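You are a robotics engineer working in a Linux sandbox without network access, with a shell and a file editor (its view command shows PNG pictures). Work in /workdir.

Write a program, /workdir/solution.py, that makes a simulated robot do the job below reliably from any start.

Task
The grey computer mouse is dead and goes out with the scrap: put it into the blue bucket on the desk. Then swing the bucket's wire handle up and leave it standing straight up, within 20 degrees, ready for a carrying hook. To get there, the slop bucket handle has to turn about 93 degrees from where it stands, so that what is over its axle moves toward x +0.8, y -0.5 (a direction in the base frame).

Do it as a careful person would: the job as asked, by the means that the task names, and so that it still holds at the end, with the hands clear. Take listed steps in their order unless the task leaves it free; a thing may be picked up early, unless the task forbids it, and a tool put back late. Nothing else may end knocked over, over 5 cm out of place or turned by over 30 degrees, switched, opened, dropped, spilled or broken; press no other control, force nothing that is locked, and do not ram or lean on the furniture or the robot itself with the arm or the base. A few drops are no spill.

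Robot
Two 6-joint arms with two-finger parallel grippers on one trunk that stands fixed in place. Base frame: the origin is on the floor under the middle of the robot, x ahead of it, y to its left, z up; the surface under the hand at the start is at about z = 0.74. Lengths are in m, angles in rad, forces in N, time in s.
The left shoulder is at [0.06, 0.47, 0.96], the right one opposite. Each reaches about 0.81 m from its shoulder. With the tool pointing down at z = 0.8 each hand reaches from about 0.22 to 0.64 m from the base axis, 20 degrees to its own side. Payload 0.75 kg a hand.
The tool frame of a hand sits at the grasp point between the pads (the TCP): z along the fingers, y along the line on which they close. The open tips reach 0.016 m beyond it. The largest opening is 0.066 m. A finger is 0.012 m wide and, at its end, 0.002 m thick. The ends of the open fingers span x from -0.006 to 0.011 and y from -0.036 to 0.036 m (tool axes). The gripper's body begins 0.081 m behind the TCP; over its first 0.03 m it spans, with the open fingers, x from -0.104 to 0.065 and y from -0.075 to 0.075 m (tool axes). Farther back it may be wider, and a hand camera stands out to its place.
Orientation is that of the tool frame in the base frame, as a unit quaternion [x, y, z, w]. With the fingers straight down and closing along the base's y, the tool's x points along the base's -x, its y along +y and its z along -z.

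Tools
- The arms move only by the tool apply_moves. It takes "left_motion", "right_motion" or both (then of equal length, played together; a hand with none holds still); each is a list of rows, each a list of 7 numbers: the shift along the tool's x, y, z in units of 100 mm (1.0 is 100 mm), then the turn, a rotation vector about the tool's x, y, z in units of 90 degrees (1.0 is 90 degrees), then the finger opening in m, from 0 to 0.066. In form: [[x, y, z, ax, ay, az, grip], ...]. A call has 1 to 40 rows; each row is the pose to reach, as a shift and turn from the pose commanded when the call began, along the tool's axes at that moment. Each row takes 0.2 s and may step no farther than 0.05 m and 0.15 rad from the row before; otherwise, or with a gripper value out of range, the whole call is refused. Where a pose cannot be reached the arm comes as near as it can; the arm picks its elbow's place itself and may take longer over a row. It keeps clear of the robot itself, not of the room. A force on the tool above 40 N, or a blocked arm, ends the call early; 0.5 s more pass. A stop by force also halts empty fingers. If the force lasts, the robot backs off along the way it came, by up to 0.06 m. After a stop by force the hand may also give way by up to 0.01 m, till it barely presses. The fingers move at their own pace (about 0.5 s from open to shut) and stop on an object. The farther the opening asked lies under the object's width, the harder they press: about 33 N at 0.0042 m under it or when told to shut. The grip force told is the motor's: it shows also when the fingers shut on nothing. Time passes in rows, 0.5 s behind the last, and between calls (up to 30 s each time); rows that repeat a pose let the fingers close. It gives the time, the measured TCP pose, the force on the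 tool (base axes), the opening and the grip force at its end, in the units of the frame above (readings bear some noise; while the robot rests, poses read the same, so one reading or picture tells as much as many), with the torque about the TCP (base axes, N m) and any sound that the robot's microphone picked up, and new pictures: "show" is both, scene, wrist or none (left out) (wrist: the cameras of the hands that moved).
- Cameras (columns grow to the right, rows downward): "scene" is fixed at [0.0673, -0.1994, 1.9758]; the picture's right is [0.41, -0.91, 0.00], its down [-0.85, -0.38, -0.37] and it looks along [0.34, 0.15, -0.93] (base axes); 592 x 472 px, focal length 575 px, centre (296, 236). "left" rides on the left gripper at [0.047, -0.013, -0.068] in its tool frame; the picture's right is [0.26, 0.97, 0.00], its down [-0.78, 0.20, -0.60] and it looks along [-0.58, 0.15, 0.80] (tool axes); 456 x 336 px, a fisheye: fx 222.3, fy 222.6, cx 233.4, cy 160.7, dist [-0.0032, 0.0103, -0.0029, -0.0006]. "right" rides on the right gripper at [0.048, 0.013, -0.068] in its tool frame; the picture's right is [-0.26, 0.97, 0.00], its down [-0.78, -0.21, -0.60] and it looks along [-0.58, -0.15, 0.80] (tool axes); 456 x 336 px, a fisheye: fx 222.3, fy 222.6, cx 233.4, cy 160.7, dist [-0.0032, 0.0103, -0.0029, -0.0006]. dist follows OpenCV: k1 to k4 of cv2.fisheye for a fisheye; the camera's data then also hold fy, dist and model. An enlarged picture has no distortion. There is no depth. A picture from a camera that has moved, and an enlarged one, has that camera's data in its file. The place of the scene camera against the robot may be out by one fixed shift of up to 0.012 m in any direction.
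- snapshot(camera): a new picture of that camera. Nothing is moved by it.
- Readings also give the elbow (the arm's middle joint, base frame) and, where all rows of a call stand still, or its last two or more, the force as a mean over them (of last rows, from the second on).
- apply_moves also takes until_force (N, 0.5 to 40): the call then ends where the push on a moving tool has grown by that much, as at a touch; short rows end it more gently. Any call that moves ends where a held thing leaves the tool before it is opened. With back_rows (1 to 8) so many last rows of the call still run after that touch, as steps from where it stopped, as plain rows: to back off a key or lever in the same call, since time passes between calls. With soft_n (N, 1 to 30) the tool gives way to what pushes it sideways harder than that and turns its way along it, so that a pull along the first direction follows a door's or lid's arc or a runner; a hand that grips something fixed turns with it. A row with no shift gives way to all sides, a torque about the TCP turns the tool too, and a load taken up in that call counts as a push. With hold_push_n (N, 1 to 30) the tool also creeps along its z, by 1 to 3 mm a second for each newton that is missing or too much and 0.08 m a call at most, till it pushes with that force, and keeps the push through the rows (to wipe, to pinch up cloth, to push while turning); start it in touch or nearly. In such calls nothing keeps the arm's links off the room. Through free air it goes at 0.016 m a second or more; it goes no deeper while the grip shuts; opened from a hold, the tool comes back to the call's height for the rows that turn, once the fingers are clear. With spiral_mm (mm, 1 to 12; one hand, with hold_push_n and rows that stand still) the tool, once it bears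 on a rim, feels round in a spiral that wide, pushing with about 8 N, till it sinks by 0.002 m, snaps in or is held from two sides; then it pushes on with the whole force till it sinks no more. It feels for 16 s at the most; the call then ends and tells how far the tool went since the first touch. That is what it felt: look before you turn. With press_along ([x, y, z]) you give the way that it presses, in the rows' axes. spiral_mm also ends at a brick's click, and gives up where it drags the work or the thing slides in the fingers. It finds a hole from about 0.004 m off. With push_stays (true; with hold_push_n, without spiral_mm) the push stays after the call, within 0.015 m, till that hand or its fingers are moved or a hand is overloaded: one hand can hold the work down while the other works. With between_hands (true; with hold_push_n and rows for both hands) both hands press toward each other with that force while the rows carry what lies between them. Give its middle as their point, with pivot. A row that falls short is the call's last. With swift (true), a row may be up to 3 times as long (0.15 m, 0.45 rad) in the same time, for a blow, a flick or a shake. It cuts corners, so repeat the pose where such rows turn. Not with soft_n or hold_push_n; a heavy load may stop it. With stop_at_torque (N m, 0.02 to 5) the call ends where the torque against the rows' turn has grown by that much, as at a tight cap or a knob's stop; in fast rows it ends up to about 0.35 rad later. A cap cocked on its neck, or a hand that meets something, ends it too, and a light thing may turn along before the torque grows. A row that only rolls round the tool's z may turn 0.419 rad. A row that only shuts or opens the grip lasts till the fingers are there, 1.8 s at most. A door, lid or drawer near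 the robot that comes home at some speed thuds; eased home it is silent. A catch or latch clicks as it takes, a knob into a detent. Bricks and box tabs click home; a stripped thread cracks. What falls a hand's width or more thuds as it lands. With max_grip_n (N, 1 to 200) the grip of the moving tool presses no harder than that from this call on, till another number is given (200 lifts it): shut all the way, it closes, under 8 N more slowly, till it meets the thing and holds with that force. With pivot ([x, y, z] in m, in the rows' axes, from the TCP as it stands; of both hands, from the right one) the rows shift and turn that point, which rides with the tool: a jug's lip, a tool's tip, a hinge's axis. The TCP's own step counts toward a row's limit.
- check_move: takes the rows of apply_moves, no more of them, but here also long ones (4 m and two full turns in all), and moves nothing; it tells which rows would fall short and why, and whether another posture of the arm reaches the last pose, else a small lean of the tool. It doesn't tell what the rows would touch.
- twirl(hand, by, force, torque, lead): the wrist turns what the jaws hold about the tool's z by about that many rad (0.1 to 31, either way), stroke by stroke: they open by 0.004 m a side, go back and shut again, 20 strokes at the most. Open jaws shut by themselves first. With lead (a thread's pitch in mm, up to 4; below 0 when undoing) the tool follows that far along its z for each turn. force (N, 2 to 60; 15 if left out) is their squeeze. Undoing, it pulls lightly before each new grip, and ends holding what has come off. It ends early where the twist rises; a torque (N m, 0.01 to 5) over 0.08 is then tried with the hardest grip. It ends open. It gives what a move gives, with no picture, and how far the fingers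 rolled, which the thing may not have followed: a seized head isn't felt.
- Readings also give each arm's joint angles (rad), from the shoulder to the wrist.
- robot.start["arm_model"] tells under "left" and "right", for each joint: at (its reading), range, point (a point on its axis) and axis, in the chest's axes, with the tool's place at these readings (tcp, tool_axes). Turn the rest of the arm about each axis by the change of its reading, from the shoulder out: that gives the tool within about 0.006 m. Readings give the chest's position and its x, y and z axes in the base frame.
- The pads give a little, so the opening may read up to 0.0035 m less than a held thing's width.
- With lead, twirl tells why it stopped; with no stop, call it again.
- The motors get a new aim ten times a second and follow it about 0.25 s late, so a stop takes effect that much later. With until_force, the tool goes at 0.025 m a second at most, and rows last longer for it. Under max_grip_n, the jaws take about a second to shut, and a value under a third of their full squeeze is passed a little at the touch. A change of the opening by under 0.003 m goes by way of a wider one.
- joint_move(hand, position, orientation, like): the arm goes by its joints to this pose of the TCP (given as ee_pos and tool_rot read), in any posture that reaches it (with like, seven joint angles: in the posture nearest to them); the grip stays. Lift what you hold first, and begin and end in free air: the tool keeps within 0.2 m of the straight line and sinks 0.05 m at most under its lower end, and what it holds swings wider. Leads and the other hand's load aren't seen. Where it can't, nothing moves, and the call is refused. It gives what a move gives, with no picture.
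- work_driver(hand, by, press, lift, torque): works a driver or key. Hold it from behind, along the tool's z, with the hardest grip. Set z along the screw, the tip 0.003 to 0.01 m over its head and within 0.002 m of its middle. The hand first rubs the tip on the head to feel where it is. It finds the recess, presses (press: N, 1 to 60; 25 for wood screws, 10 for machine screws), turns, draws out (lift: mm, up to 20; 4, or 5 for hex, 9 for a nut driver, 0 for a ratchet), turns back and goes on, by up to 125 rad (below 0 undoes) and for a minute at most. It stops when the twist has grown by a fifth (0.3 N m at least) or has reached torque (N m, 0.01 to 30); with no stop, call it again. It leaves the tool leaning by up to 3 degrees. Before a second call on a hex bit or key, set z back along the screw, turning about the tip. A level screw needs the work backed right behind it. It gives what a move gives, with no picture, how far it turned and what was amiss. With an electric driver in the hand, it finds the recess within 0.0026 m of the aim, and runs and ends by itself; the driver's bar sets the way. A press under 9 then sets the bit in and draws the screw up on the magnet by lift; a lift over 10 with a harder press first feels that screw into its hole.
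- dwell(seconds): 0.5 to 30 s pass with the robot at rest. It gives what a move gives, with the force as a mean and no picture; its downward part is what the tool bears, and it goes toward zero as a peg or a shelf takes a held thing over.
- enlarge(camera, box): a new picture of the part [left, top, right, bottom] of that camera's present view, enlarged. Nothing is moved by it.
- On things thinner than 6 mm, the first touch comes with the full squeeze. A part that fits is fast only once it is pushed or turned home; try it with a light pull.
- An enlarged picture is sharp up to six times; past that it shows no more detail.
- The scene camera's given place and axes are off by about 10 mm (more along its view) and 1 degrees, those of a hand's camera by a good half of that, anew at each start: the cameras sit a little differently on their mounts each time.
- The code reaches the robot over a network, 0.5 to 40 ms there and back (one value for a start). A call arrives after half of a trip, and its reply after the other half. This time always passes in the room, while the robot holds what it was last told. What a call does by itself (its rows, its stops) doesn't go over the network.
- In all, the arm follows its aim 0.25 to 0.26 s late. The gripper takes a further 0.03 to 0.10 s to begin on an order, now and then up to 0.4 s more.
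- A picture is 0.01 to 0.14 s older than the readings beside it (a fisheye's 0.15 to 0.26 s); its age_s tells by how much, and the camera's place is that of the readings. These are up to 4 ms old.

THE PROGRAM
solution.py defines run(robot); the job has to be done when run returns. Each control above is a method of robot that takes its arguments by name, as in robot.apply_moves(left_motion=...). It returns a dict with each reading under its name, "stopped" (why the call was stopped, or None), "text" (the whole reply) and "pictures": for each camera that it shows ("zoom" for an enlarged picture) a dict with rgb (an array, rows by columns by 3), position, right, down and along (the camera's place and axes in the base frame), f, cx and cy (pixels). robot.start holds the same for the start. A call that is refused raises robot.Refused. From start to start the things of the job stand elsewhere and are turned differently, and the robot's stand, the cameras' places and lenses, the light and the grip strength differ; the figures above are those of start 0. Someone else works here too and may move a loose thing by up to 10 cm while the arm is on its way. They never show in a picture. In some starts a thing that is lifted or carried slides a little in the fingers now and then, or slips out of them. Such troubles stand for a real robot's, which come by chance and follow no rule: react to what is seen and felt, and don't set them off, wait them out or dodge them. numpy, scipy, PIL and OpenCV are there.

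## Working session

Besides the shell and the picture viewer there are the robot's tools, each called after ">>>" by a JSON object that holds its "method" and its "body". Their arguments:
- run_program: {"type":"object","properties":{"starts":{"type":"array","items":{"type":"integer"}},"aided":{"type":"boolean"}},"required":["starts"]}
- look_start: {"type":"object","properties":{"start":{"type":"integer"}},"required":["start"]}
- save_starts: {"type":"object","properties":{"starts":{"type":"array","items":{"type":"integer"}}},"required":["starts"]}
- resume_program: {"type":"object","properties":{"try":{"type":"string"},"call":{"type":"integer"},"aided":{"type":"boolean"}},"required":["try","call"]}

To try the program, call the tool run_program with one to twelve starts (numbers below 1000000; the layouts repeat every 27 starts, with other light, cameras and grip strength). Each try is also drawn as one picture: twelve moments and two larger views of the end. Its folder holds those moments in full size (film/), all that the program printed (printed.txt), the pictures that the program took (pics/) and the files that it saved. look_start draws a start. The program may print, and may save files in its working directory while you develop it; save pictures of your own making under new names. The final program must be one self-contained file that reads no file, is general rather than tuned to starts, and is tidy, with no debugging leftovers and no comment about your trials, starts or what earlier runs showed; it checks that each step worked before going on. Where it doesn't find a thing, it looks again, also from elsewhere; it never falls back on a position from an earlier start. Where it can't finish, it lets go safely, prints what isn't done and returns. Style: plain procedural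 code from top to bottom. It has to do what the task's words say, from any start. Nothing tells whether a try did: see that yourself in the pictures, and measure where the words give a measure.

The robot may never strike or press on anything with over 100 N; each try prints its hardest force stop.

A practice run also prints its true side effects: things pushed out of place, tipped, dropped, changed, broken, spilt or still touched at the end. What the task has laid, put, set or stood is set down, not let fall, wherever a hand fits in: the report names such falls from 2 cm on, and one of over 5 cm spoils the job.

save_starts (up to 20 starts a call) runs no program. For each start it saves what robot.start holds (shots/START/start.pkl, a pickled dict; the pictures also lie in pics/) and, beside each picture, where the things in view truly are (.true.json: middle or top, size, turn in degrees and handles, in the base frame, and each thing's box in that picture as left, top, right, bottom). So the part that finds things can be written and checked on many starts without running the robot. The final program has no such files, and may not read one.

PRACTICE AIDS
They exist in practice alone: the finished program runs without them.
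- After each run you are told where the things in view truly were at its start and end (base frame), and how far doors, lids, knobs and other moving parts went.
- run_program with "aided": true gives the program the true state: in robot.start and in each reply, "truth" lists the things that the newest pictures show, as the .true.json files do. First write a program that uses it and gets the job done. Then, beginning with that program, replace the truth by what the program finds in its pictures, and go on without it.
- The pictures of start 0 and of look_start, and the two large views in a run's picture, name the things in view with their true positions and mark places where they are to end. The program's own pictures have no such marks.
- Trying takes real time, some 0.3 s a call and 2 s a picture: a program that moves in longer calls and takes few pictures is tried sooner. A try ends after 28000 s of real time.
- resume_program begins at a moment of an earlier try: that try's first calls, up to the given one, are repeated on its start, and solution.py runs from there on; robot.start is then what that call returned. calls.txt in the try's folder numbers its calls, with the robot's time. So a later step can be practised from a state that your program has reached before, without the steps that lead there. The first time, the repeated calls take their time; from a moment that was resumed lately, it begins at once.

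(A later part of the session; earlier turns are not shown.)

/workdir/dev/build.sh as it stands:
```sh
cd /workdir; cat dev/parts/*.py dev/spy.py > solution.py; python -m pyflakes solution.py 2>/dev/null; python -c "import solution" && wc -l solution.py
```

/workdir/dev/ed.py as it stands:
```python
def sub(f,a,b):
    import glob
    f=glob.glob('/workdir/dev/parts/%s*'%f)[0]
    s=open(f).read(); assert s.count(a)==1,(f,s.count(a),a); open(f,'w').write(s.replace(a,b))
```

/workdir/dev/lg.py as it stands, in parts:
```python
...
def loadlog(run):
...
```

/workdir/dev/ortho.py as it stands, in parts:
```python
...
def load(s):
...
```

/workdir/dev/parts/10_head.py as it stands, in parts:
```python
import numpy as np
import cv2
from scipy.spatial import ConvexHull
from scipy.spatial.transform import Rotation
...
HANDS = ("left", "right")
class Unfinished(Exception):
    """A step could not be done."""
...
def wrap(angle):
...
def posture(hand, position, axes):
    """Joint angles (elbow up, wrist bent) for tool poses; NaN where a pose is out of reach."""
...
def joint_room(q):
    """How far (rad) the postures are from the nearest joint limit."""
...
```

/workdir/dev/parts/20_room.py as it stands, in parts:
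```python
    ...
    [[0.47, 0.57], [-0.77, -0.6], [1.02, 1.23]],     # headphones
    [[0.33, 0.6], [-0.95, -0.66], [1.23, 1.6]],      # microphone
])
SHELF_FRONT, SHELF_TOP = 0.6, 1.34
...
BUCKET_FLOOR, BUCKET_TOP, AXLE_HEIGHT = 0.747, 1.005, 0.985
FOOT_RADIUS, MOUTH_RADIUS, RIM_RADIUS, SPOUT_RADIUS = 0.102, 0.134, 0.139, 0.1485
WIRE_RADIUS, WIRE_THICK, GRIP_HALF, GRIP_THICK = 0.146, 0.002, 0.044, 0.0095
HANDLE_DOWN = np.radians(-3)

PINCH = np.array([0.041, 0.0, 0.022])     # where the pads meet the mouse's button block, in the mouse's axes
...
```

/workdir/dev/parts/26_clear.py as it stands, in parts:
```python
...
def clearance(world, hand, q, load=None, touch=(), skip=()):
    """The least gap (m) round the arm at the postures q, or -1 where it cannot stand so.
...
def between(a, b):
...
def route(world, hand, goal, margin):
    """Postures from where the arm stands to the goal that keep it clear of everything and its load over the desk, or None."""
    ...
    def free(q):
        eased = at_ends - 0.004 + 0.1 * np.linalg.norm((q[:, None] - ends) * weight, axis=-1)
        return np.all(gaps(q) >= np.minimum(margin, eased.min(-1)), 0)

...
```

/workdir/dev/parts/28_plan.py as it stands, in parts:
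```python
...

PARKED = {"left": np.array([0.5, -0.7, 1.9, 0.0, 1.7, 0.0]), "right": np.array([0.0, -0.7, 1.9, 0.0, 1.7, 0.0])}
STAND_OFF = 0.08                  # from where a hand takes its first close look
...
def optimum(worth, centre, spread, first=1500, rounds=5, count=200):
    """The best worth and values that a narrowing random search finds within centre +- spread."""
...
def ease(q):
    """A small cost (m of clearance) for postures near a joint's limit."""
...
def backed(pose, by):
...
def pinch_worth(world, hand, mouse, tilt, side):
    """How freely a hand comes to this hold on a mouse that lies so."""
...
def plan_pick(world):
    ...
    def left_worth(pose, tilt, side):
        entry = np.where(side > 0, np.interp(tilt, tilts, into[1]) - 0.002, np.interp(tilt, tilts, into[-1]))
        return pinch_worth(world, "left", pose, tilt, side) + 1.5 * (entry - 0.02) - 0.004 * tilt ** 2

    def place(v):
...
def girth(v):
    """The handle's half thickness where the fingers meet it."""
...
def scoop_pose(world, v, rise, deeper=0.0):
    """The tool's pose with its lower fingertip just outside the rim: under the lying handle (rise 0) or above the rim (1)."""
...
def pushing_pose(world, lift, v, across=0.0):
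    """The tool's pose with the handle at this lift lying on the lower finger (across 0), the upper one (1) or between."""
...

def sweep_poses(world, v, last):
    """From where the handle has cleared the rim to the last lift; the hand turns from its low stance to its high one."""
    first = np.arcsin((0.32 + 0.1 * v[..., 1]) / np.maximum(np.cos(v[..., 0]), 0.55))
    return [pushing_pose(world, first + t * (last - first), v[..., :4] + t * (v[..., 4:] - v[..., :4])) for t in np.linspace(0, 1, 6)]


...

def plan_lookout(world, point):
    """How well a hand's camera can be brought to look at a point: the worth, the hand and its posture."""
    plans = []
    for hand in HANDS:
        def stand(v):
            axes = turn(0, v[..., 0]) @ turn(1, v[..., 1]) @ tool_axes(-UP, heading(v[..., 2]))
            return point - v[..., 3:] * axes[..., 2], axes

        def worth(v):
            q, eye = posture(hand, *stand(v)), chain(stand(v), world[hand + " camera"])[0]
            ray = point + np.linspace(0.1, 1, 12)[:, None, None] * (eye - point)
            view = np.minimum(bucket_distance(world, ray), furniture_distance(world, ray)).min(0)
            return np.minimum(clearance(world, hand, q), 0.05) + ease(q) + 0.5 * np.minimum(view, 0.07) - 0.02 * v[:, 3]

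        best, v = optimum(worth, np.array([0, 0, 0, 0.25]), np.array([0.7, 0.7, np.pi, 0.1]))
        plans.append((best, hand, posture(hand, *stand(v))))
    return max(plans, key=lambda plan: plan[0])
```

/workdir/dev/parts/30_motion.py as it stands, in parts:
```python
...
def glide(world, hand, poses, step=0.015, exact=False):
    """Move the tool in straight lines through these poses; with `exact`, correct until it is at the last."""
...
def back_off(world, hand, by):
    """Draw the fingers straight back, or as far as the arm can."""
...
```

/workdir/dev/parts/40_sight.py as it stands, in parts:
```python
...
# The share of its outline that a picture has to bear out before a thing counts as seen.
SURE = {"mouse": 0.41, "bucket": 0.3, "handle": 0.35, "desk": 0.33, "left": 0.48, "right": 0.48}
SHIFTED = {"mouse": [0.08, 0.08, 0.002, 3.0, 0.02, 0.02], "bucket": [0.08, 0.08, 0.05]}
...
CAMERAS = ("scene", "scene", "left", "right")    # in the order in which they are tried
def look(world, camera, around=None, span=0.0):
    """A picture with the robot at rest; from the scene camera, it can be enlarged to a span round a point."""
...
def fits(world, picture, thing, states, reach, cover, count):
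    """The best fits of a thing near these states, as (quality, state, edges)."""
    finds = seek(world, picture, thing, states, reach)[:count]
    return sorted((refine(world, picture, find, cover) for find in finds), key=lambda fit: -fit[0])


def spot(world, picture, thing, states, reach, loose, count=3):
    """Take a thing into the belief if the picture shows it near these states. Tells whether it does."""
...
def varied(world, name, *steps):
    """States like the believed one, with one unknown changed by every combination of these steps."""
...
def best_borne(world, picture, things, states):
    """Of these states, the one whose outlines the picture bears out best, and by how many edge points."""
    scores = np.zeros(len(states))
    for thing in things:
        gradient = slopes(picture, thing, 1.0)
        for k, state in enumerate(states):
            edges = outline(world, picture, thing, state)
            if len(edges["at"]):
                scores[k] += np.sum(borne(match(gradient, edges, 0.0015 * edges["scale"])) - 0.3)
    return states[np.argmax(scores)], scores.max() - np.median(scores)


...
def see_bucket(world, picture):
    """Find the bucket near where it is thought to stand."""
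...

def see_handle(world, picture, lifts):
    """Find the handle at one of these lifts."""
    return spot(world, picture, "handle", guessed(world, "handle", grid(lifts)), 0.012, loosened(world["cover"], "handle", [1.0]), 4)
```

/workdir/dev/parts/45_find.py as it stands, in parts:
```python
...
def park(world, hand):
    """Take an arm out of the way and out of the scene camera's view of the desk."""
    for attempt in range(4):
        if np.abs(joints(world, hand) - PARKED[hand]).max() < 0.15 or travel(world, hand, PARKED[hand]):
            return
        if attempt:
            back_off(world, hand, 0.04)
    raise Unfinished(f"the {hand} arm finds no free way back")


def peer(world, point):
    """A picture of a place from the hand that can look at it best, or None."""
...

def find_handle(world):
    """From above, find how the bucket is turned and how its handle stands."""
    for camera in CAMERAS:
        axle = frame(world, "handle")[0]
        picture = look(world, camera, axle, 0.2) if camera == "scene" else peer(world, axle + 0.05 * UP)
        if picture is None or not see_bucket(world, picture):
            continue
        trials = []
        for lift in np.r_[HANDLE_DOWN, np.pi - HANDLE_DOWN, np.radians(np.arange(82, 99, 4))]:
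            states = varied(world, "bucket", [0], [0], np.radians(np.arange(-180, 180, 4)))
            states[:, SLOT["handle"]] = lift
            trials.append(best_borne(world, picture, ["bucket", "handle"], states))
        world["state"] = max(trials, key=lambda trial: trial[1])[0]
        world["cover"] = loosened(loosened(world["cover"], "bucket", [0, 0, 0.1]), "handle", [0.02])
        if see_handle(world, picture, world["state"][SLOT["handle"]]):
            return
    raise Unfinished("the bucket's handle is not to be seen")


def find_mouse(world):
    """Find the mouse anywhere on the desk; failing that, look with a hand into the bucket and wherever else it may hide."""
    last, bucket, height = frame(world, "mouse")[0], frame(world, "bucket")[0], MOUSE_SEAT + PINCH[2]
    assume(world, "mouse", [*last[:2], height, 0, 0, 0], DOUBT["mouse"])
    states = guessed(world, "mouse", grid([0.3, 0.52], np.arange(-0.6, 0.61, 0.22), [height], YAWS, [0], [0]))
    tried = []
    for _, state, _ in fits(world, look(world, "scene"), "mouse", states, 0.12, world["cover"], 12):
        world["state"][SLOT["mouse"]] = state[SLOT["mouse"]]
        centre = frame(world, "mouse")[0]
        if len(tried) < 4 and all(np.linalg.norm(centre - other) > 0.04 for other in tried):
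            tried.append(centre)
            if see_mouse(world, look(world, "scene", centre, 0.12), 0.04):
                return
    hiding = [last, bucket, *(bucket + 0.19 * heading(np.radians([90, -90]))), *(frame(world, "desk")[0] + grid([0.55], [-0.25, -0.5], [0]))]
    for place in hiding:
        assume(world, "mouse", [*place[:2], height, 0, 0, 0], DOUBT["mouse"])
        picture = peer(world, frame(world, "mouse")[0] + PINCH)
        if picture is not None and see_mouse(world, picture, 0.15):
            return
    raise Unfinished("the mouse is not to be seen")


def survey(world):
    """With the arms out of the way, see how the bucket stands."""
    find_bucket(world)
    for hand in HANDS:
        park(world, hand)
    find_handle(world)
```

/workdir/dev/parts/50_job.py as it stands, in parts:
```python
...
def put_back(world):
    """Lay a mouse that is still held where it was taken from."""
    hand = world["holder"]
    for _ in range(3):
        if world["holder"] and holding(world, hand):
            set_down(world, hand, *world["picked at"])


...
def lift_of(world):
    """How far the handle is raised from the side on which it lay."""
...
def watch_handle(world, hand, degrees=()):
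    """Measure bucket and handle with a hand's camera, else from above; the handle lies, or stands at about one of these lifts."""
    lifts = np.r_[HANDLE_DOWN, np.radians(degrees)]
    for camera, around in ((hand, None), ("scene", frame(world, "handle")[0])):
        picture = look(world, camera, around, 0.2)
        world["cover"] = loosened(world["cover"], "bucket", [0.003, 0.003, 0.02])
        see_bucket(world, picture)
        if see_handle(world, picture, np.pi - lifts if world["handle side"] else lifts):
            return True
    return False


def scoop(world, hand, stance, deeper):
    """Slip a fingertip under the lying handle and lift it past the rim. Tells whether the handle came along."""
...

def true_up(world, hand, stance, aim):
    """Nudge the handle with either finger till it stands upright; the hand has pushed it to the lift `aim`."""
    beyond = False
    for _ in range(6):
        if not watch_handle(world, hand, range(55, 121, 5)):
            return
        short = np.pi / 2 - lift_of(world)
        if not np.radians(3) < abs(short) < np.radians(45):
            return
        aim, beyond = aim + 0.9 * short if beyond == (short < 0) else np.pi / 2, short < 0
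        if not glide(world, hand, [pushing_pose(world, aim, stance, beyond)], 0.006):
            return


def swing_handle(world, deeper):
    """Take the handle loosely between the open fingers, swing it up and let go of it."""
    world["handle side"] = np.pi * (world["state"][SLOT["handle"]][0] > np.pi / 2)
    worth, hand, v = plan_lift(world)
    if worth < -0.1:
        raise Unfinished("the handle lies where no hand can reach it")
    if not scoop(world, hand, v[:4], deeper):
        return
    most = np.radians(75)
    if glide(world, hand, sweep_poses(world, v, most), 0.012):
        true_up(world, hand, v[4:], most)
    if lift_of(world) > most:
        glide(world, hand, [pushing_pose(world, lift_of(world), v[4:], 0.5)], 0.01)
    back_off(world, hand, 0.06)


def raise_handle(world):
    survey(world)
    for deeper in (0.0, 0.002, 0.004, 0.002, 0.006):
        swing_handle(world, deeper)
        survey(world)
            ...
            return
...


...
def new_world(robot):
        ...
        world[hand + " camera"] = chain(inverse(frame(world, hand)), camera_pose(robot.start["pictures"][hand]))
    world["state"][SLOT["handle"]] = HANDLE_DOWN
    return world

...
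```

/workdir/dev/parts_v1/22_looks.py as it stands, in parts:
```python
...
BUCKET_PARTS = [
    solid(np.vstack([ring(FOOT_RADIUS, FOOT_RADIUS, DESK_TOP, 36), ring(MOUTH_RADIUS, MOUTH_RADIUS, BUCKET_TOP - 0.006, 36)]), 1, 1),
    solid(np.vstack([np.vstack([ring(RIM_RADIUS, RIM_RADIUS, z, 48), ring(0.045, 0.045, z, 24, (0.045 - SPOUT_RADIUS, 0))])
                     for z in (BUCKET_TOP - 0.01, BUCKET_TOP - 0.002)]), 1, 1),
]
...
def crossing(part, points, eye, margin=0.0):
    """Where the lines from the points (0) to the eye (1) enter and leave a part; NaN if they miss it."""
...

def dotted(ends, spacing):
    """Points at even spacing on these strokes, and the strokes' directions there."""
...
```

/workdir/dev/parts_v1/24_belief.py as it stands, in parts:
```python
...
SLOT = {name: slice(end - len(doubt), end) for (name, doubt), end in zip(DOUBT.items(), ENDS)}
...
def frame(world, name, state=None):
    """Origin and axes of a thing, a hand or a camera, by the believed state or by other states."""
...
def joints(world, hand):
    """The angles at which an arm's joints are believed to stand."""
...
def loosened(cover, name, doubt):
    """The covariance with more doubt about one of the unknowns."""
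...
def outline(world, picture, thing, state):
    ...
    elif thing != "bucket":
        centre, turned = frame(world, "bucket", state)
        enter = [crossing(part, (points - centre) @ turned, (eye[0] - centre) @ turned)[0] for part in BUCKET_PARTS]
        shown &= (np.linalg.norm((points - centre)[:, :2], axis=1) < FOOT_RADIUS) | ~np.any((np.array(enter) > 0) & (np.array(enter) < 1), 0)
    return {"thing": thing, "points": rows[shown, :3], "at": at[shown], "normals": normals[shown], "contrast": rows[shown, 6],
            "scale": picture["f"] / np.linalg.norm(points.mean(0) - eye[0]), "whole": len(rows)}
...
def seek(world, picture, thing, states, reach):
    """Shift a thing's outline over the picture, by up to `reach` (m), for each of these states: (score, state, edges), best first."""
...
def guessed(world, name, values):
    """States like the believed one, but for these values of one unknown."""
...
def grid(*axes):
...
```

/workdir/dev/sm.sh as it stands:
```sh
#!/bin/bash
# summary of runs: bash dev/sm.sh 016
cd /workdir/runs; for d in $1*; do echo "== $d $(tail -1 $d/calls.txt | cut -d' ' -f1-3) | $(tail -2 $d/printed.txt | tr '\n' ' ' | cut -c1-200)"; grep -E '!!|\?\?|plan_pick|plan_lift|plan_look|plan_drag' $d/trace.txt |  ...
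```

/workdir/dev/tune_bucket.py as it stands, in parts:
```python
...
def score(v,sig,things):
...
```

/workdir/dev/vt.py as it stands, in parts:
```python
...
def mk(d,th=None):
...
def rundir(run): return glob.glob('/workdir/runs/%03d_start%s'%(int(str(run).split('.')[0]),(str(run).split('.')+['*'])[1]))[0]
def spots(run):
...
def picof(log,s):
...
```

View /workdir/dev/m1.png

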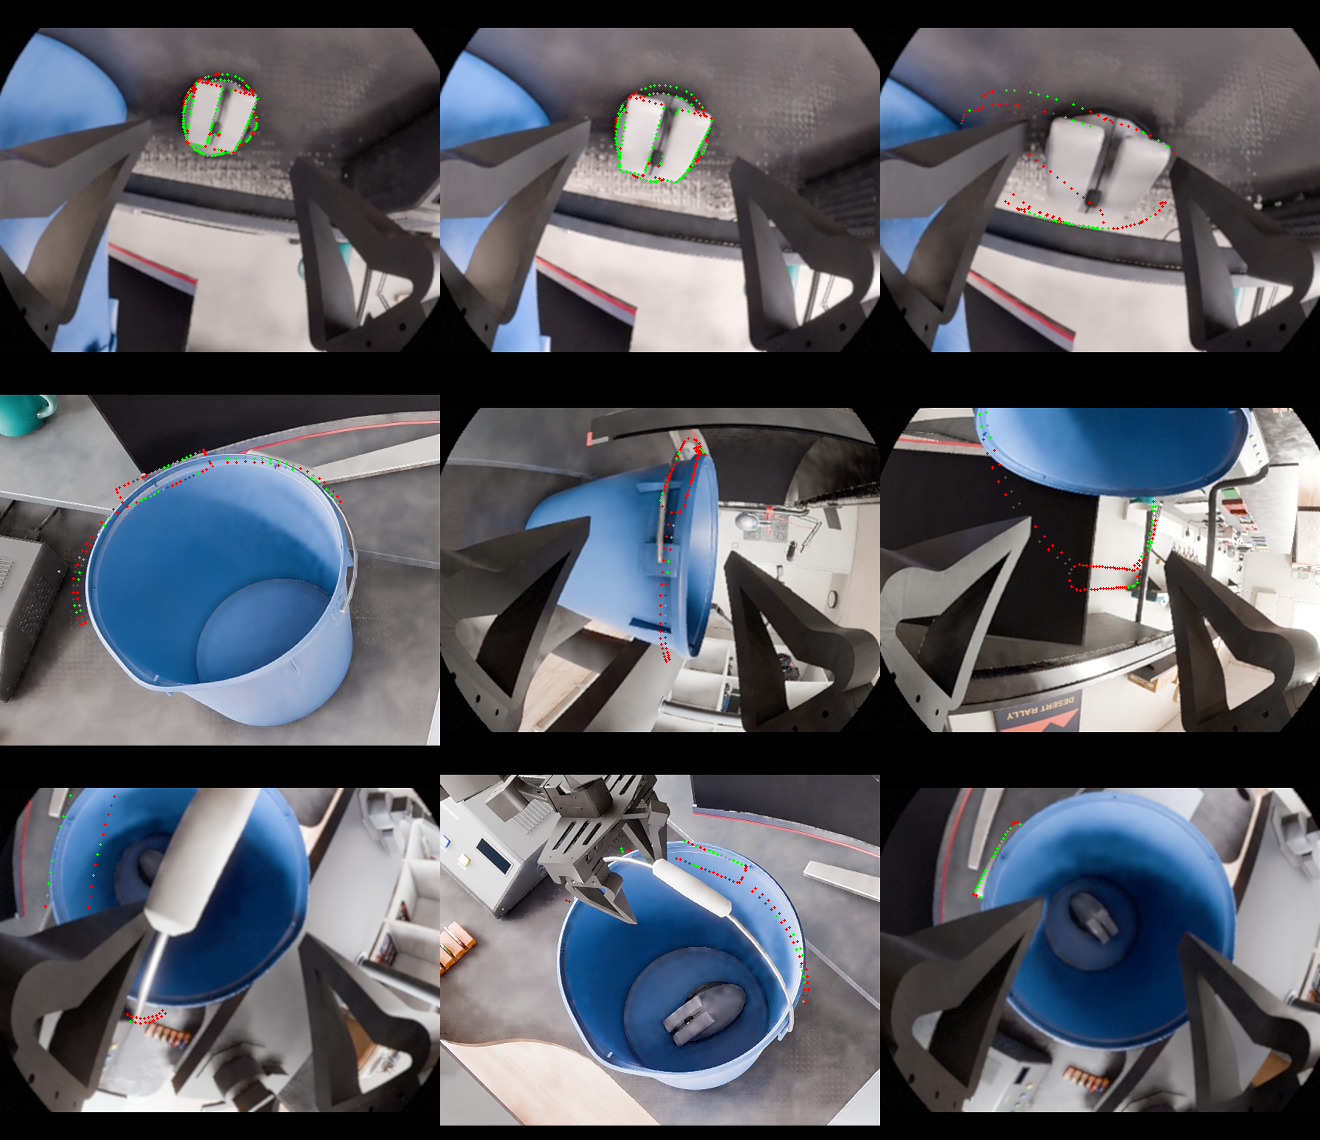

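```bash
cd /workdir
cat > /tmp/e.py <<'EOF'
exec(open('dev/ed.py').read())
sub('20','''    [[0.33, 0.6], [-0.95, -0.66], [1.23, 1.6]],      # microphone
''','''    [[0.335, 0.43], [-0.75, -0.64], [1.29, 1.37]],   # microphone
    [[0.36, 0.6], [-0.95, -0.72], [1.28, 1.7]],      # its mount and boom
''')
sub('26','0.1 * np.linalg.norm((q[:, None] - ends) * weight, axis=-1)','0.3 * np.sum(((q[:, None] - ends) * weight) ** 2, -1)')
sub('28','"right": np.array([0.0, -0.7, 1.9, 0.0, 1.7, 0.0])','"right": np.array([0.0, -0.75, 2.25, 0.0, 1.45, 0.0])')
sub('45','''    for attempt in range(4):
        if np.abs''','''    for _ in range(3):
        if np.abs''')
sub('45','''        if attempt:
            back_off(world, hand, 0.04)
''','')
sub('28','''        return pinch_worth(world, "left", pose, tilt, side) + 1.5 * (entry - 0.02) - 0.004 * tilt ** 2
''','''        worths = np.array([pinch_worth(world, "left", pose, tilt, side) - 0.004 * tilt ** 2, 0.015 + entry])
        return 0.8 * worths.min(0) + 0.2 * worths.mean(0)
''')
s=open('dev/parts/28_plan.py').read()
a,b=s.index('def sweep_poses('),s.index('def plan_lookout(')
s=s[:a]+'''def sweep_pose(world, low, high, share):
    """The tool's pose from where the handle has cleared the rim (share 0) to upright (1), between two stances."""
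    first = np.arcsin((0.32 + 0.1 * low[..., 1]) / np.maximum(np.cos(low[..., 0]), 0.55))
    return pushing_pose(world, first + share * (np.pi / 2 - first), low + share * (high - low))


def plan_lift(world):
    """How well the handle can be swung up, by which hand, and that hand's low and high stances."""
    def stances(v):
        return v[..., :4], v[..., [0, 4, 5, 6]]

    plans = []
    for hand, twist, (arc, spread) in product(HANDS, (0, np.pi), ((0.0, 0.22), (0.78, 0.33), (-0.78, 0.33))):
        def worth(v):
            under, sweep = scoop_pose(world, v, 0.0), [sweep_pose(world, *stances(v), share) for share in np.linspace(0, 1, 6)]
            q = np.array([posture(hand, *pose) for pose in (backed(under, STAND_OFF), under, *sweep, backed(sweep[-1], 0.06))])
            q[:, joint_room(q).min(0) < 0.06] = np.nan
            gap = clearance(world, hand, q, touch=["bucket"], skip=["handle", "mouse"])
            awkward = (v - [0, 0.6, 0, twist, 0, 0, twist]) ** 2 @ [0.02, 0.008, 0.006, 0.06, 0.004, 0.004, 0.02]
            thin = 1.5 * (GRIP_THICK - girth(v)[:, 0])
            return (np.minimum(gap, 0.03) + 0.6 * ease(q)).min(0) - awkward - thin - 0.004 * np.sum(np.diff(q, axis=0) ** 2, (0, 2))

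        best, v = optimum(worth, np.array([arc, 0.5, 0, twist, 0, 0, twist]), np.array([spread, 0.7, 1.05, 0.3, 1.0, 1.1, 0.5]),
                          first=3000, rounds=7, count=150)
        plans.append((best, hand, *stances(v)))
    return max(plans, key=lambda plan: plan[0])


'''+s[b:]
open('dev/parts/28_plan.py','w').write(s)
sub('10','import numpy as np\nimport cv2\n','from itertools import product\n\nimport cv2\nimport numpy as np\n')
EOF
python3 /tmp/e.py; cat > dev/t4.py <<'EOF'
exec(open('dev/vt.py').read())
np.set_printoptions(precision=2)
for s in eval(sys.argv[1]):
    d,th=load(s); w=mk(d,th); w['handle side']=0
    pk=clearance(w,'right',between(joints(w,'right'),PARKED['right'])); ok=route(w,'right',PARKED['right'],.04)
    for h in HANDS: w[h]['read']=PARKED[h]
    t=time.time(); b,hand,lo,hi=plan_lift(w); t1=time.time()
    print(s,'dir',int(np.degrees(wrap(w['state'][SLOT['bucket']][2]))),'%.3f'%b,hand,np.degrees(np.r_[lo,hi[1:]]).round().astype(int),'%.1fs'%(t1-t),(pk[::2]*1000).astype(int) if pk[0]<.04 else '',len(ok),flush=True)
EOF
export OMP_NUM_THREADS=1 OPENBLAS_NUM_THREADS=1; python3 dev/t4.py "range(14)" > /tmp/o1 & python3 dev/t4.py "range(14,27)" > /tmp/o2; wait; cat /tmp/o1 /tmp/o2
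```

```text
0 dir 148 0.022 left [ -5  50  -7 180 -30  -4 175] 3.0s  20
1 dir -74 0.016 right [-13  23  -3  -6 -51 -38   1] 2.0s  20
2 dir 104 0.024 left [  1  38 -15 179 -28  14 179] 2.8s [ 30  42  48  53  59  67  76  86  98 102 105] 20
3 dir 63 0.025 left [ 13  29  21 179 -17   9 176] 2.3s [ 30  42  49  54  60  67  76  86  98 102 105] 20
4 dir 178 0.024 left [  2  38  19   0 -28  -4   1] 2.9s [ 30  42  48  54  60  67  76  86  98 102 105] 20
5 dir 86 0.025 left [  5  33 -11 183 -25   9 178] 3.0s [ 30  42  49  54  60  67  76  86  98 102 105] 20
6 dir -59 0.021 right [-13  22  -8   3 -29 -36  -4] 1.8s  20
7 dir 22 0.010 left [ 28  39  33  -2 -11   5   1] 2.0s  20
8 dir -9 -0.019 right [-60   2 -41 182  -9 -17 190] 1.6s [ -5   2  12  23  34  44  55  68  82  95 105] 20
9 dir -108 0.025 left [-11  43 -30 179   1  -8 183] 2.1s [ 30  42  49  54  60  67  76  86  98 102 105] 20
10 dir 90 0.026 left [  6  34  -6 180 -16   6 180] 2.7s [ 30  42  49  54  60  67  76  86  98 102 105] 20
11 dir -157 0.026 left [ -3  36   0   1 -17 -20  -2] 2.9s  20
12 dir 95 0.027 left [  6  35   4 178 -13   4 178] 2.5s [ 1 10 13 24 38 55] 11
13 dir 49 0.025 left [ 13  32  19  -3 -24  17 -13] 2.2s  20
14 dir -51 0.006 left [-30  57 -34 179   5   0 186] 2.0s [ -6   1  11  23  33  43  55  68  81  95 105] 20
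15 dir 173 0.024 left [  3  34  20  -1 -30  -3   2] 3.3s [ 30  42  49  54  60  67  76  86  98 102 105] 20
16 dir -45 0.018 right [-13  20 -31   6 -29 -46 -10] 2.0s  20
17 dir -154 0.026 left [ -6  36   2   0 -17 -17   2] 2.8s  20
18 dir -114 0.025 left [-12  41 -31 180  -1 -15 181] 2.2s  20
19 dir 104 0.024 left [ -4  37 -20 180 -30   3 184] 3.0s [ 30  42  49  54  60  67  76  86  98 102 105] 20
20 dir -108 0.025 left [-12  45 -28 179   1 -12 180] 2.3s [ 30  42  48  53  59  67  76  86  98 102 105] 20
21 dir 136 0.022 left [ -7  50   5  -2 -31  -6   0] 3.1s  20
22 dir 43 0.022 left [ 13  30  39   0 -29  34  -3] 2.2s  20
23 dir 134 0.022 left [  7  50  -2 181 -34   6 181] 2.7s  20
24 dir -110 0.027 left [-10  38 -11   0 -10 -10  -1] 2.2s [ -5   2  11  23  33  44  55  68  82  95 105] 20
25 dir -178 0.024 left [ -9  33  14  -2 -27 -14   2] 3.0s  20
26 dir 0 0.001 left [41 54 33 -1 -3 20 11] 2.0s [ -5   2  11  23  33  43  55  68  81  95 105] 20
```

```bash
cd /workdir; cat > /tmp/e.py <<'EOF'
exec(open('dev/ed.py').read())
sub('24','''        centre, turned = frame(world, "bucket", state)
        enter = [crossing(part, (points - centre) @ turned, (eye[0] - centre) @ turned)[0] for part in BUCKET_PARTS]
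        shown &= (np.linalg.norm((points - centre)[:, :2], axis=1) < FOOT_RADIUS) | ~np.any((np.array(enter) > 0) & (np.array(enter) < 1), 0)
''','''        centre, turned = frame(world, "bucket", state)
        shown &= past_bucket((points - centre) @ turned, (eye[0] - centre) @ turned)
''')
sub('22','''def dotted(ends, spacing):''','''def past_bucket(points, eye):
    """Which points, given in the bucket's frame, are neither hidden by it nor in line with its rim."""
    enter = np.array([crossing(part, points, eye)[0] for part in BUCKET_PARTS])
    level = points + (eye - points) * (BUCKET_TOP - 0.003 - points[:, 2:]) / (eye[2] - points[:, 2:] + 1e-9)
    off_rim = np.hypot(level[:, 0], level[:, 1]) - MOUTH_RADIUS
    inside = (np.hypot(points[:, 0], points[:, 1]) < FOOT_RADIUS) & (points[:, 2] < AXLE_HEIGHT)
    return np.where(inside, off_rim < 0, ~np.any((enter > 0) & (enter < 1), 0)) & (np.abs(off_rim) > 0.007)


def dotted(ends, spacing):''')
sub('40','''    """The best fits of a thing near these states, as (quality, state, edges)."""
    finds = seek(world, picture, thing, states, reach)[:count]
''','''    """The best fits of a thing near these states or where it is thought to be, as (quality, state, edges)."""
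    finds = seek(world, picture, thing, states, reach)[:count] + seek(world, picture, thing, [world["state"]], 0.006)
''')
sub('40','''    """Find the handle at one of these lifts."""
    return spot(world, picture, "handle", guessed(world, "handle", grid(lifts)), 0.012, loosened(world["cover"], "handle", [1.0]), 4)
''','''    """Find the handle at one of these lifts, if need be on a bucket that has turned a little."""
    for turns in ([0.0], [-0.3, -0.2, -0.1, 0.1, 0.2, 0.3]):
        loose = loosened(loosened(world["cover"], "handle", [1.0]), "bucket", [0, 0, max(turns)])
        if spot(world, picture, "handle", handle_states(world, lifts, turns), 0.012, loose, 4):
            return True
    return False


def see_turn(world, picture, lifts):
    """Find from spout and handle how the bucket is turned, with the handle at one of these lifts."""
    trials = [best_borne(world, picture, ["bucket", "handle"], handle_states(world, [lift], np.radians(np.arange(-180, 180, 4))))
              for lift in lifts]
    before = world["state"], world["cover"]
    world["state"] = max(trials, key=lambda trial: trial[1])[0]
    world["cover"] = loosened(loosened(world["cover"], "bucket", [0, 0, 0.1]), "handle", [0.02])
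    if see_handle(world, picture, world["state"][SLOT["handle"]]):
        return True
    world["state"], world["cover"] = before
    return False
''')
sub('40','''def see_handle(''','''def handle_states(world, lifts, turns):
    """States with the handle at each of these lifts and the bucket turned on by each of these angles."""
    states = np.repeat(varied(world, "bucket", [0], [0], turns), len(lifts), axis=0)
    states[:, SLOT["handle"]] = grid(turns, lifts)[:, 1:]
    return states


def see_handle(''')
s=open('dev/parts/45_find.py').read()
a,b=s.index('def find_handle('),s.index('def find_mouse(')
s=s[:a]+'''def find_handle(world, lifts):
    """From above, find how the bucket is turned and at which of these lifts its handle is."""
    for camera in CAMERAS:
        axle = frame(world, "handle")[0]
        picture = look(world, camera, axle, 0.2) if camera == "scene" else peer(world, axle)
        if picture is not None and see_bucket(world, picture) and see_turn(world, picture, lifts):
            return
    raise Unfinished("the bucket's handle is not to be seen")


'''+s[b:]
s=s.replace('def survey(world):','def survey(world, lifts=LYING):').replace('    find_handle(world)\n','    find_handle(world, lifts)\n')
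open('dev/parts/45_find.py','w').write(s)
sub('20','HANDLE_DOWN = np.radians(-3)\n','''LYING, STANDING = np.radians([-3, 183]), np.radians([82, 86, 90, 94, 98])    # the lifts at which the handle can rest
''')
sub('50','lifts = np.r_[HANDLE_DOWN,','lifts = np.r_[LYING[0],')
sub('50','= HANDLE_DOWN\n','= LYING[0]\n')
sub('50','''        swing_handle(world, deeper)
        survey(world)
''','''        swing_handle(world, deeper)
        survey(world, np.r_[LYING, STANDING])
''')
s=open('dev/parts/50_job.py').read()
a,b=s.index('def true_up('),s.index('def raise_handle(')
s=s[:a]+'''def sweep(world, hand, low, high):
    """Push the handle most of the way up, in stages. Tells whether it came along and the bucket stayed."""
    stood = frame(world, "bucket")[0]
    for shares in ([0.0, 0.1, 0.2], [0.35, 0.5], [0.65, 0.8]):
        if not (glide(world, hand, [sweep_pose(world, low, high, share) for share in shares], 0.012)
                and watch_handle(world, hand, range(20, 100, 5))):
            return False
        if lift_of(world) < np.radians(15) or np.linalg.norm(frame(world, "bucket")[0] - stood) > 0.02:
            return False
    return True


def true_up(world, hand, stance):
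    """Nudge the handle with either finger till it stands upright."""
    for _ in range(6):
        short = np.pi / 2 - lift_of(world)
        if not np.radians(2.5) < abs(short) < np.radians(45):
            return
        now, then = (pushing_pose(world, lift_of(world) + share * short, stance, float(short < 0)) for share in (0.0, 0.85))
        miss = frame(world, hand)[0] - now[0]
        touching = np.linalg.norm(miss) < 0.02
        if not (glide(world, hand, [(then[0] + touching * miss, then[1])], 0.006) and watch_handle(world, hand, range(60, 121, 5))):
            return


def swing_handle(world, deeper):
    """Take the handle loosely between the open fingers, swing it up and let go of it."""
    world["handle side"] = np.pi * (world["state"][SLOT["handle"]][0] > np.pi / 2)
    worth, hand, low, high = plan_lift(world)
    if worth < -0.1:
        raise Unfinished("the handle lies where no hand can reach it")
    if not scoop(world, hand, low, deeper):
        return
    if sweep(world, hand, low, high):
        true_up(world, hand, high)
    if lift_of(world) > np.radians(75):
        glide(world, hand, [pushing_pose(world, lift_of(world), high, 0.5)], 0.01)
    back_off(world, hand, 0.06)


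'''+s[b:]
open('dev/parts/50_job.py','w').write(s)
EOF
python3 /tmp/e.py; bash dev/build.sh; cat > dev/t5.py <<'EOF'
# offline regression of handle sightings
exec(open('dev/vt.py').read())
import copy
_f=fits; Q=[]
def fits(*a):
    r=_f(*a); Q.append('%.2f/%d'%(r[0][0],len(r[0][2]['at'])) if r else '-'); return r
for run in sys.argv[1:]:
    S=spots(run); L=loadlog(rundir(run)); out=[]
    for k,s in S.items():
        if s['thing']!='handle' or (run=='16.25' and k>40): continue
        w=copy.deepcopy(s['world']); pic=picof(L,s); Q.clear(); st=[l[4] for l in L if l[0]==s['n']][0]
        tv=np.radians([s['truth']['slop bucket']['yaw']-90,90-s['truth']['slop bucket handle']['now']])
        if 'find_handle' in st: ok=see_turn(w,pic,np.r_[LYING,STANDING]); tag='T'
        else: ok=see_handle(w,pic,s['states'][:,SLOT['handle']][:,0]); tag='w'
        e=np.degrees(wrap(np.r_[w['state'][SLOT['bucket']][2],w['state'][SLOT['handle']]]-tv)).round().astype(int)
        out.append('%d%s%s %s%s%s'%(k,tag,s['camera'][0],'' if ok else 'MISS ',','.join(Q),'' if abs(e).max()<4 else str(e)))
    print(run,' | '.join(out),flush=True)
EOF
export OMP_NUM_THREADS=1 OPENBLAS_NUM_THREADS=1; python3 dev/t5.py 16.8 15.8 15.3 13.0 > /tmp/o1 & python3 dev/t5.py 16.7 16.25 15.6 14.1 > /tmp/o2; wait; cat /tmp/o1 /tmp/o2
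```

```text
1581 solution.py
16.8 4Ts 0.67/58 | 28Ts MISS 0.31/91,0.29/90[58 85] | 31wl MISS 0.14/102,0.27/92[55 79] | 33ws MISS 0.24/90,0.34/37[55 79] | 36Ts 0.51/58 | 38Ts 0.50/58 | 41wl MISS 0.18/102,0.31/89[54 77] | 43ws 0.31/91,0.36/38[45  1] | 46Ts 0.50/58 | 49wl MISS 0.15/84,0.21/92[47 78] | 51ws MISS 0.33/92,0.34/38[47 78] | 53wl MISS 0.24/42,0.21/41[46  1] | 55ws MISS 0.31/37,0.34/38[46  1] | 57wl MISS 0.20/47,0.22/64[43  1] | 59ws MISS 0.20/69,0.25/44[43  1] | 62Ts 0.60/56 | 64Ts 0.54/55 | 66Tl MISS 0.21/106,0.21/109[167  85] | 68Tl MISS 0.12/94,0.15/94[-46 101]
15.8 4Ts 0.68/58 | 22Ts 0.66/58 | 24wl 0.68/70 | 26wl 0.70/72 | 28wl 0.48/62 | 30wl 0.49/58 | 32wl 0.26/94,0.47/78[-14  60] | 34wl MISS 0.23/108,0.28/105 | 36wl MISS 0.26/110,0.33/106 | 38wl MISS 0.22/110,0.30/106 | 40wl 0.35/31,0.35/31 | 42wl MISS 0.23/102,0.27/95 | 44wl MISS 0.24/102,0.27/94 | 47Ts 0.64/58 | 49wl 0.56/72 | 51wl 0.53/76 | 53wl 0.51/62 | 55wl 0.46/57 | 57wl 0.22/83,0.43/79[-15  55] | 59wl MISS 0.24/98,0.21/94 | 61wl MISS 0.26/96,0.29/94 | 63wl MISS 0.24/100,0.28/94 | 65wl 0.36/31 | 67wl MISS 0.27/83,0.18/89 | 69wl MISS 0.24/84,0.19/89
15.3 4Ts 0.74/61 | 19Ts 0.73/60 | 31Ts 0.75/61 | 33wl 0.62/83 | 35wl 0.63/94 | 37wl 0.66/77 | 39wl 0.47/72 | 41wl 0.66/59 | 43wl 0.64/59 | 45wl 0.69/60 | 48Ts 0.69/110
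13.0 4Ts 0.41/83[-105   74] | 18Ts 0.53/73 | 26Ts 0.54/73 | 31Ts 0.54/73
16.7 4Ts 0.53/55 | 33Ts 0.56/53 | 36wl 0.63/65 | 38wl 0.79/61 | 40wl 0.75/62 | 42wl 0.15/62,0.65/56 | 44ws 0.25/72,0.81/66 | 47Ts 0.61/56 | 50wl 0.40/47 | 52wl 0.44/41 | 54wl 0.62/51 | 56wl MISS 0.29/26,0.28/26[ 3 23] | 58ws 0.54/56 | 61Ts 0.53/57 | 64wl 0.59/62 | 66wl 0.61/58 | 68wl 0.55/82 | 70wl 0.18/103,0.66/80 | 72ws 0.21/77,0.79/65 | 75Ts 0.55/57 | 78wr 0.66/94 | 80wr 0.49/70[ 0 -4] | 83Ts 0.63/57[ 0 -4] | 86wr 0.61/81 | 88wr 0.49/56 | 90wr 0.73/74 | 92wr 0.47/103 | 94wr 0.54/100 | 97Ts 0.70/110
16.25 4Ts 0.78/88 | 27Ts 0.77/85
15.6 4Ts 0.50/53 | 13Ts 0.47/51 | 32Ts 0.46/51 | 34wr 0.51/80 | 36wr 0.49/72 | 38wr 0.58/63 | 40wr 0.57/72 | 42wr 0.74/104 | 44wr 0.73/101 | 47Ts 0.68/106[-179    5]
14.1 4Ts 0.70/101 | 18Ts 0.73/100 | 26Ts 0.73/100 | 42Ts 0.74/99 | 44wr 0.59/84 | 46wr 0.55/80 | 48wr 0.51/71 | 50wr 0.54/68 | 52wr 0.64/105 | 54wr 0.71/105 | 56wr 0.72/111 | 59Ts 0.68/100
```

```bash
cd /workdir; cat > /tmp/e.py <<'EOF'
exec(open('dev/ed.py').read())
sub('40','return states[np.argmax(scores)], scores.max() - np.median(scores)','return states[np.argmax(scores)], scores.max()')
sub('40','bears out best, and by how many edge points.','bears out best, and its score.')
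sub('40','"handle": 0.35,','"handle": 0.38,')
sub('28','return point - v[..., 3:] * axes[..., 2], axes','return point - v[..., 3:] * (axes @ [-0.35, 0, 0.94]), axes')
EOF
python3 /tmp/e.py; bash dev/build.sh; export OMP_NUM_THREADS=1 OPENBLAS_NUM_THREADS=1; python3 dev/t5.py 16.8 15.3 13.0 > /tmp/o1 & python3 dev/t5.py 16.7 15.6 14.1 > /tmp/o2; wait; cat /tmp/o1 /tmp/o2 | tr '|' '\n' | grep T | tr '\n' '|'; python3 dev/t4p.py "range(14)" > /tmp/o1 & python3 dev/t4p.py "range(14,27)" > /tmp/o2; wait; echo; cat /tmp/o1 /tmp/o2
```

```text
1581 solution.py
16.8 4Ts 0.67/58 | 28Ts 0.61/58 | 36Ts 0.51/58 | 38Ts 0.50/58 | 46Ts 0.50/58 | 62Ts 0.60/56 | 64Ts 0.54/55 | 66Tl MISS -,-[167  85] | 68Tl MISS -,-[-46 101]|15.3 4Ts 0.74/61 | 19Ts 0.73/60 | 31Ts 0.75/61 | 48Ts 0.69/110|13.0 4Ts 0.50/71 | 18Ts 0.53/73 | 26Ts 0.54/73 | 31Ts 0.54/73|16.7 4Ts 0.53/55 | 33Ts 0.56/53 | 47Ts 0.61/56 | 61Ts 0.53/57 | 75Ts 0.55/57 | 83Ts 0.63/57[ 0 -4] | 97Ts 0.70/110|15.6 4Ts 0.50/53 | 13Ts 0.47/51 | 32Ts 0.46/51 | 47Ts 0.68/106[-179    5]|14.1 4Ts 0.70/101 | 18Ts 0.73/100 | 26Ts 0.73/100 | 42Ts 0.74/99 | 59Ts 0.68/100|
0 pick 0.029 right -19 -1 first 0.034 [ 0.38 -0.14] 138 1.6s
1 pick 0.015 right -46 -1 first 0.017 [ 0.38 -0.14] 128 1.0s
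2 pick 0.019 right -44 -1 first 0.021 [ 0.39 -0.11] 144 1.2s
3 pick 0.021 right -43 -1 first 0.023 [ 0.38 -0.11] 123 1.1s
4 pick 0.013 right -46 -1 first 0.016 [ 0.37 -0.12] 121 1.0s
5 pick 0.026 right -29 -1 first 0.034 [ 0.35 -0.14] 149 1.2s
6 pick 0.009 right -48 -1 first 0.012 [ 0.38 -0.14] 138 1.0s
7 pick 0.020 right -43 -1 first 0.022 [ 0.39 -0.11] 144 1.1s
8 pick 0.011 right -47 -1 first 0.014 [ 0.36 -0.04] 124 1.0s
9 pick 0.032 right -31 -1 first 0.034 [ 0.37 -0.12] 145 1.2s
10 pick 0.028 right -29 -1 first 0.029 [ 0.4  -0.05] 124 1.1s
11 pick 0.015 right -45 -1 first 0.018 [ 0.39 -0.15] 143 1.0s
12 pick 0.043 left -29 -1 first 0.034 direct 0.4s
13 pick 0.023 right -42 -1 first 0.025 [ 0.39 -0.15] 133 1.1s
14 pick 0.034 right -16 -1 first 0.034 [ 0.37 -0.05] 134 1.6s
15 pick 0.033 right -15 -1 first 0.034 [ 0.39 -0.08] 151 1.4s
16 pick 0.033 right -32 -1 first 0.034 [ 0.39 -0.09] 149 1.2s
17 pick 0.020 right -43 -1 first 0.022 [ 0.39 -0.11] 146 1.1s
18 pick 0.011 right -47 -1 first 0.014 [ 0.39 -0.14] 148 1.0s
19 pick 0.030 right -31 -1 first 0.034 [ 0.36 -0.14] 140 1.3s
20 pick 0.033 right -22 -1 first 0.034 [ 0.39 -0.09] 147 1.3s
21 pick 0.011 right -47 -1 first 0.014 [ 0.38 -0.13] 148 1.1s
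22 pick 0.024 right -15 -1 first 0.033 [ 0.37 -0.17] 138 1.3s
23 pick 0.032 right -37 -1 first 0.034 [ 0.38 -0.13] 137 1.3s
24 pick 0.010 right -48 -1 first 0.012 [ 0.34 -0.08] 123 0.9s
25 pick 0.019 right -30 -1 first 0.034 [ 0.36 -0.18] 142 1.2s
26 pick 0.010 right -47 -1 first 0.013 [ 0.37 -0.05] 128 1.0s
```

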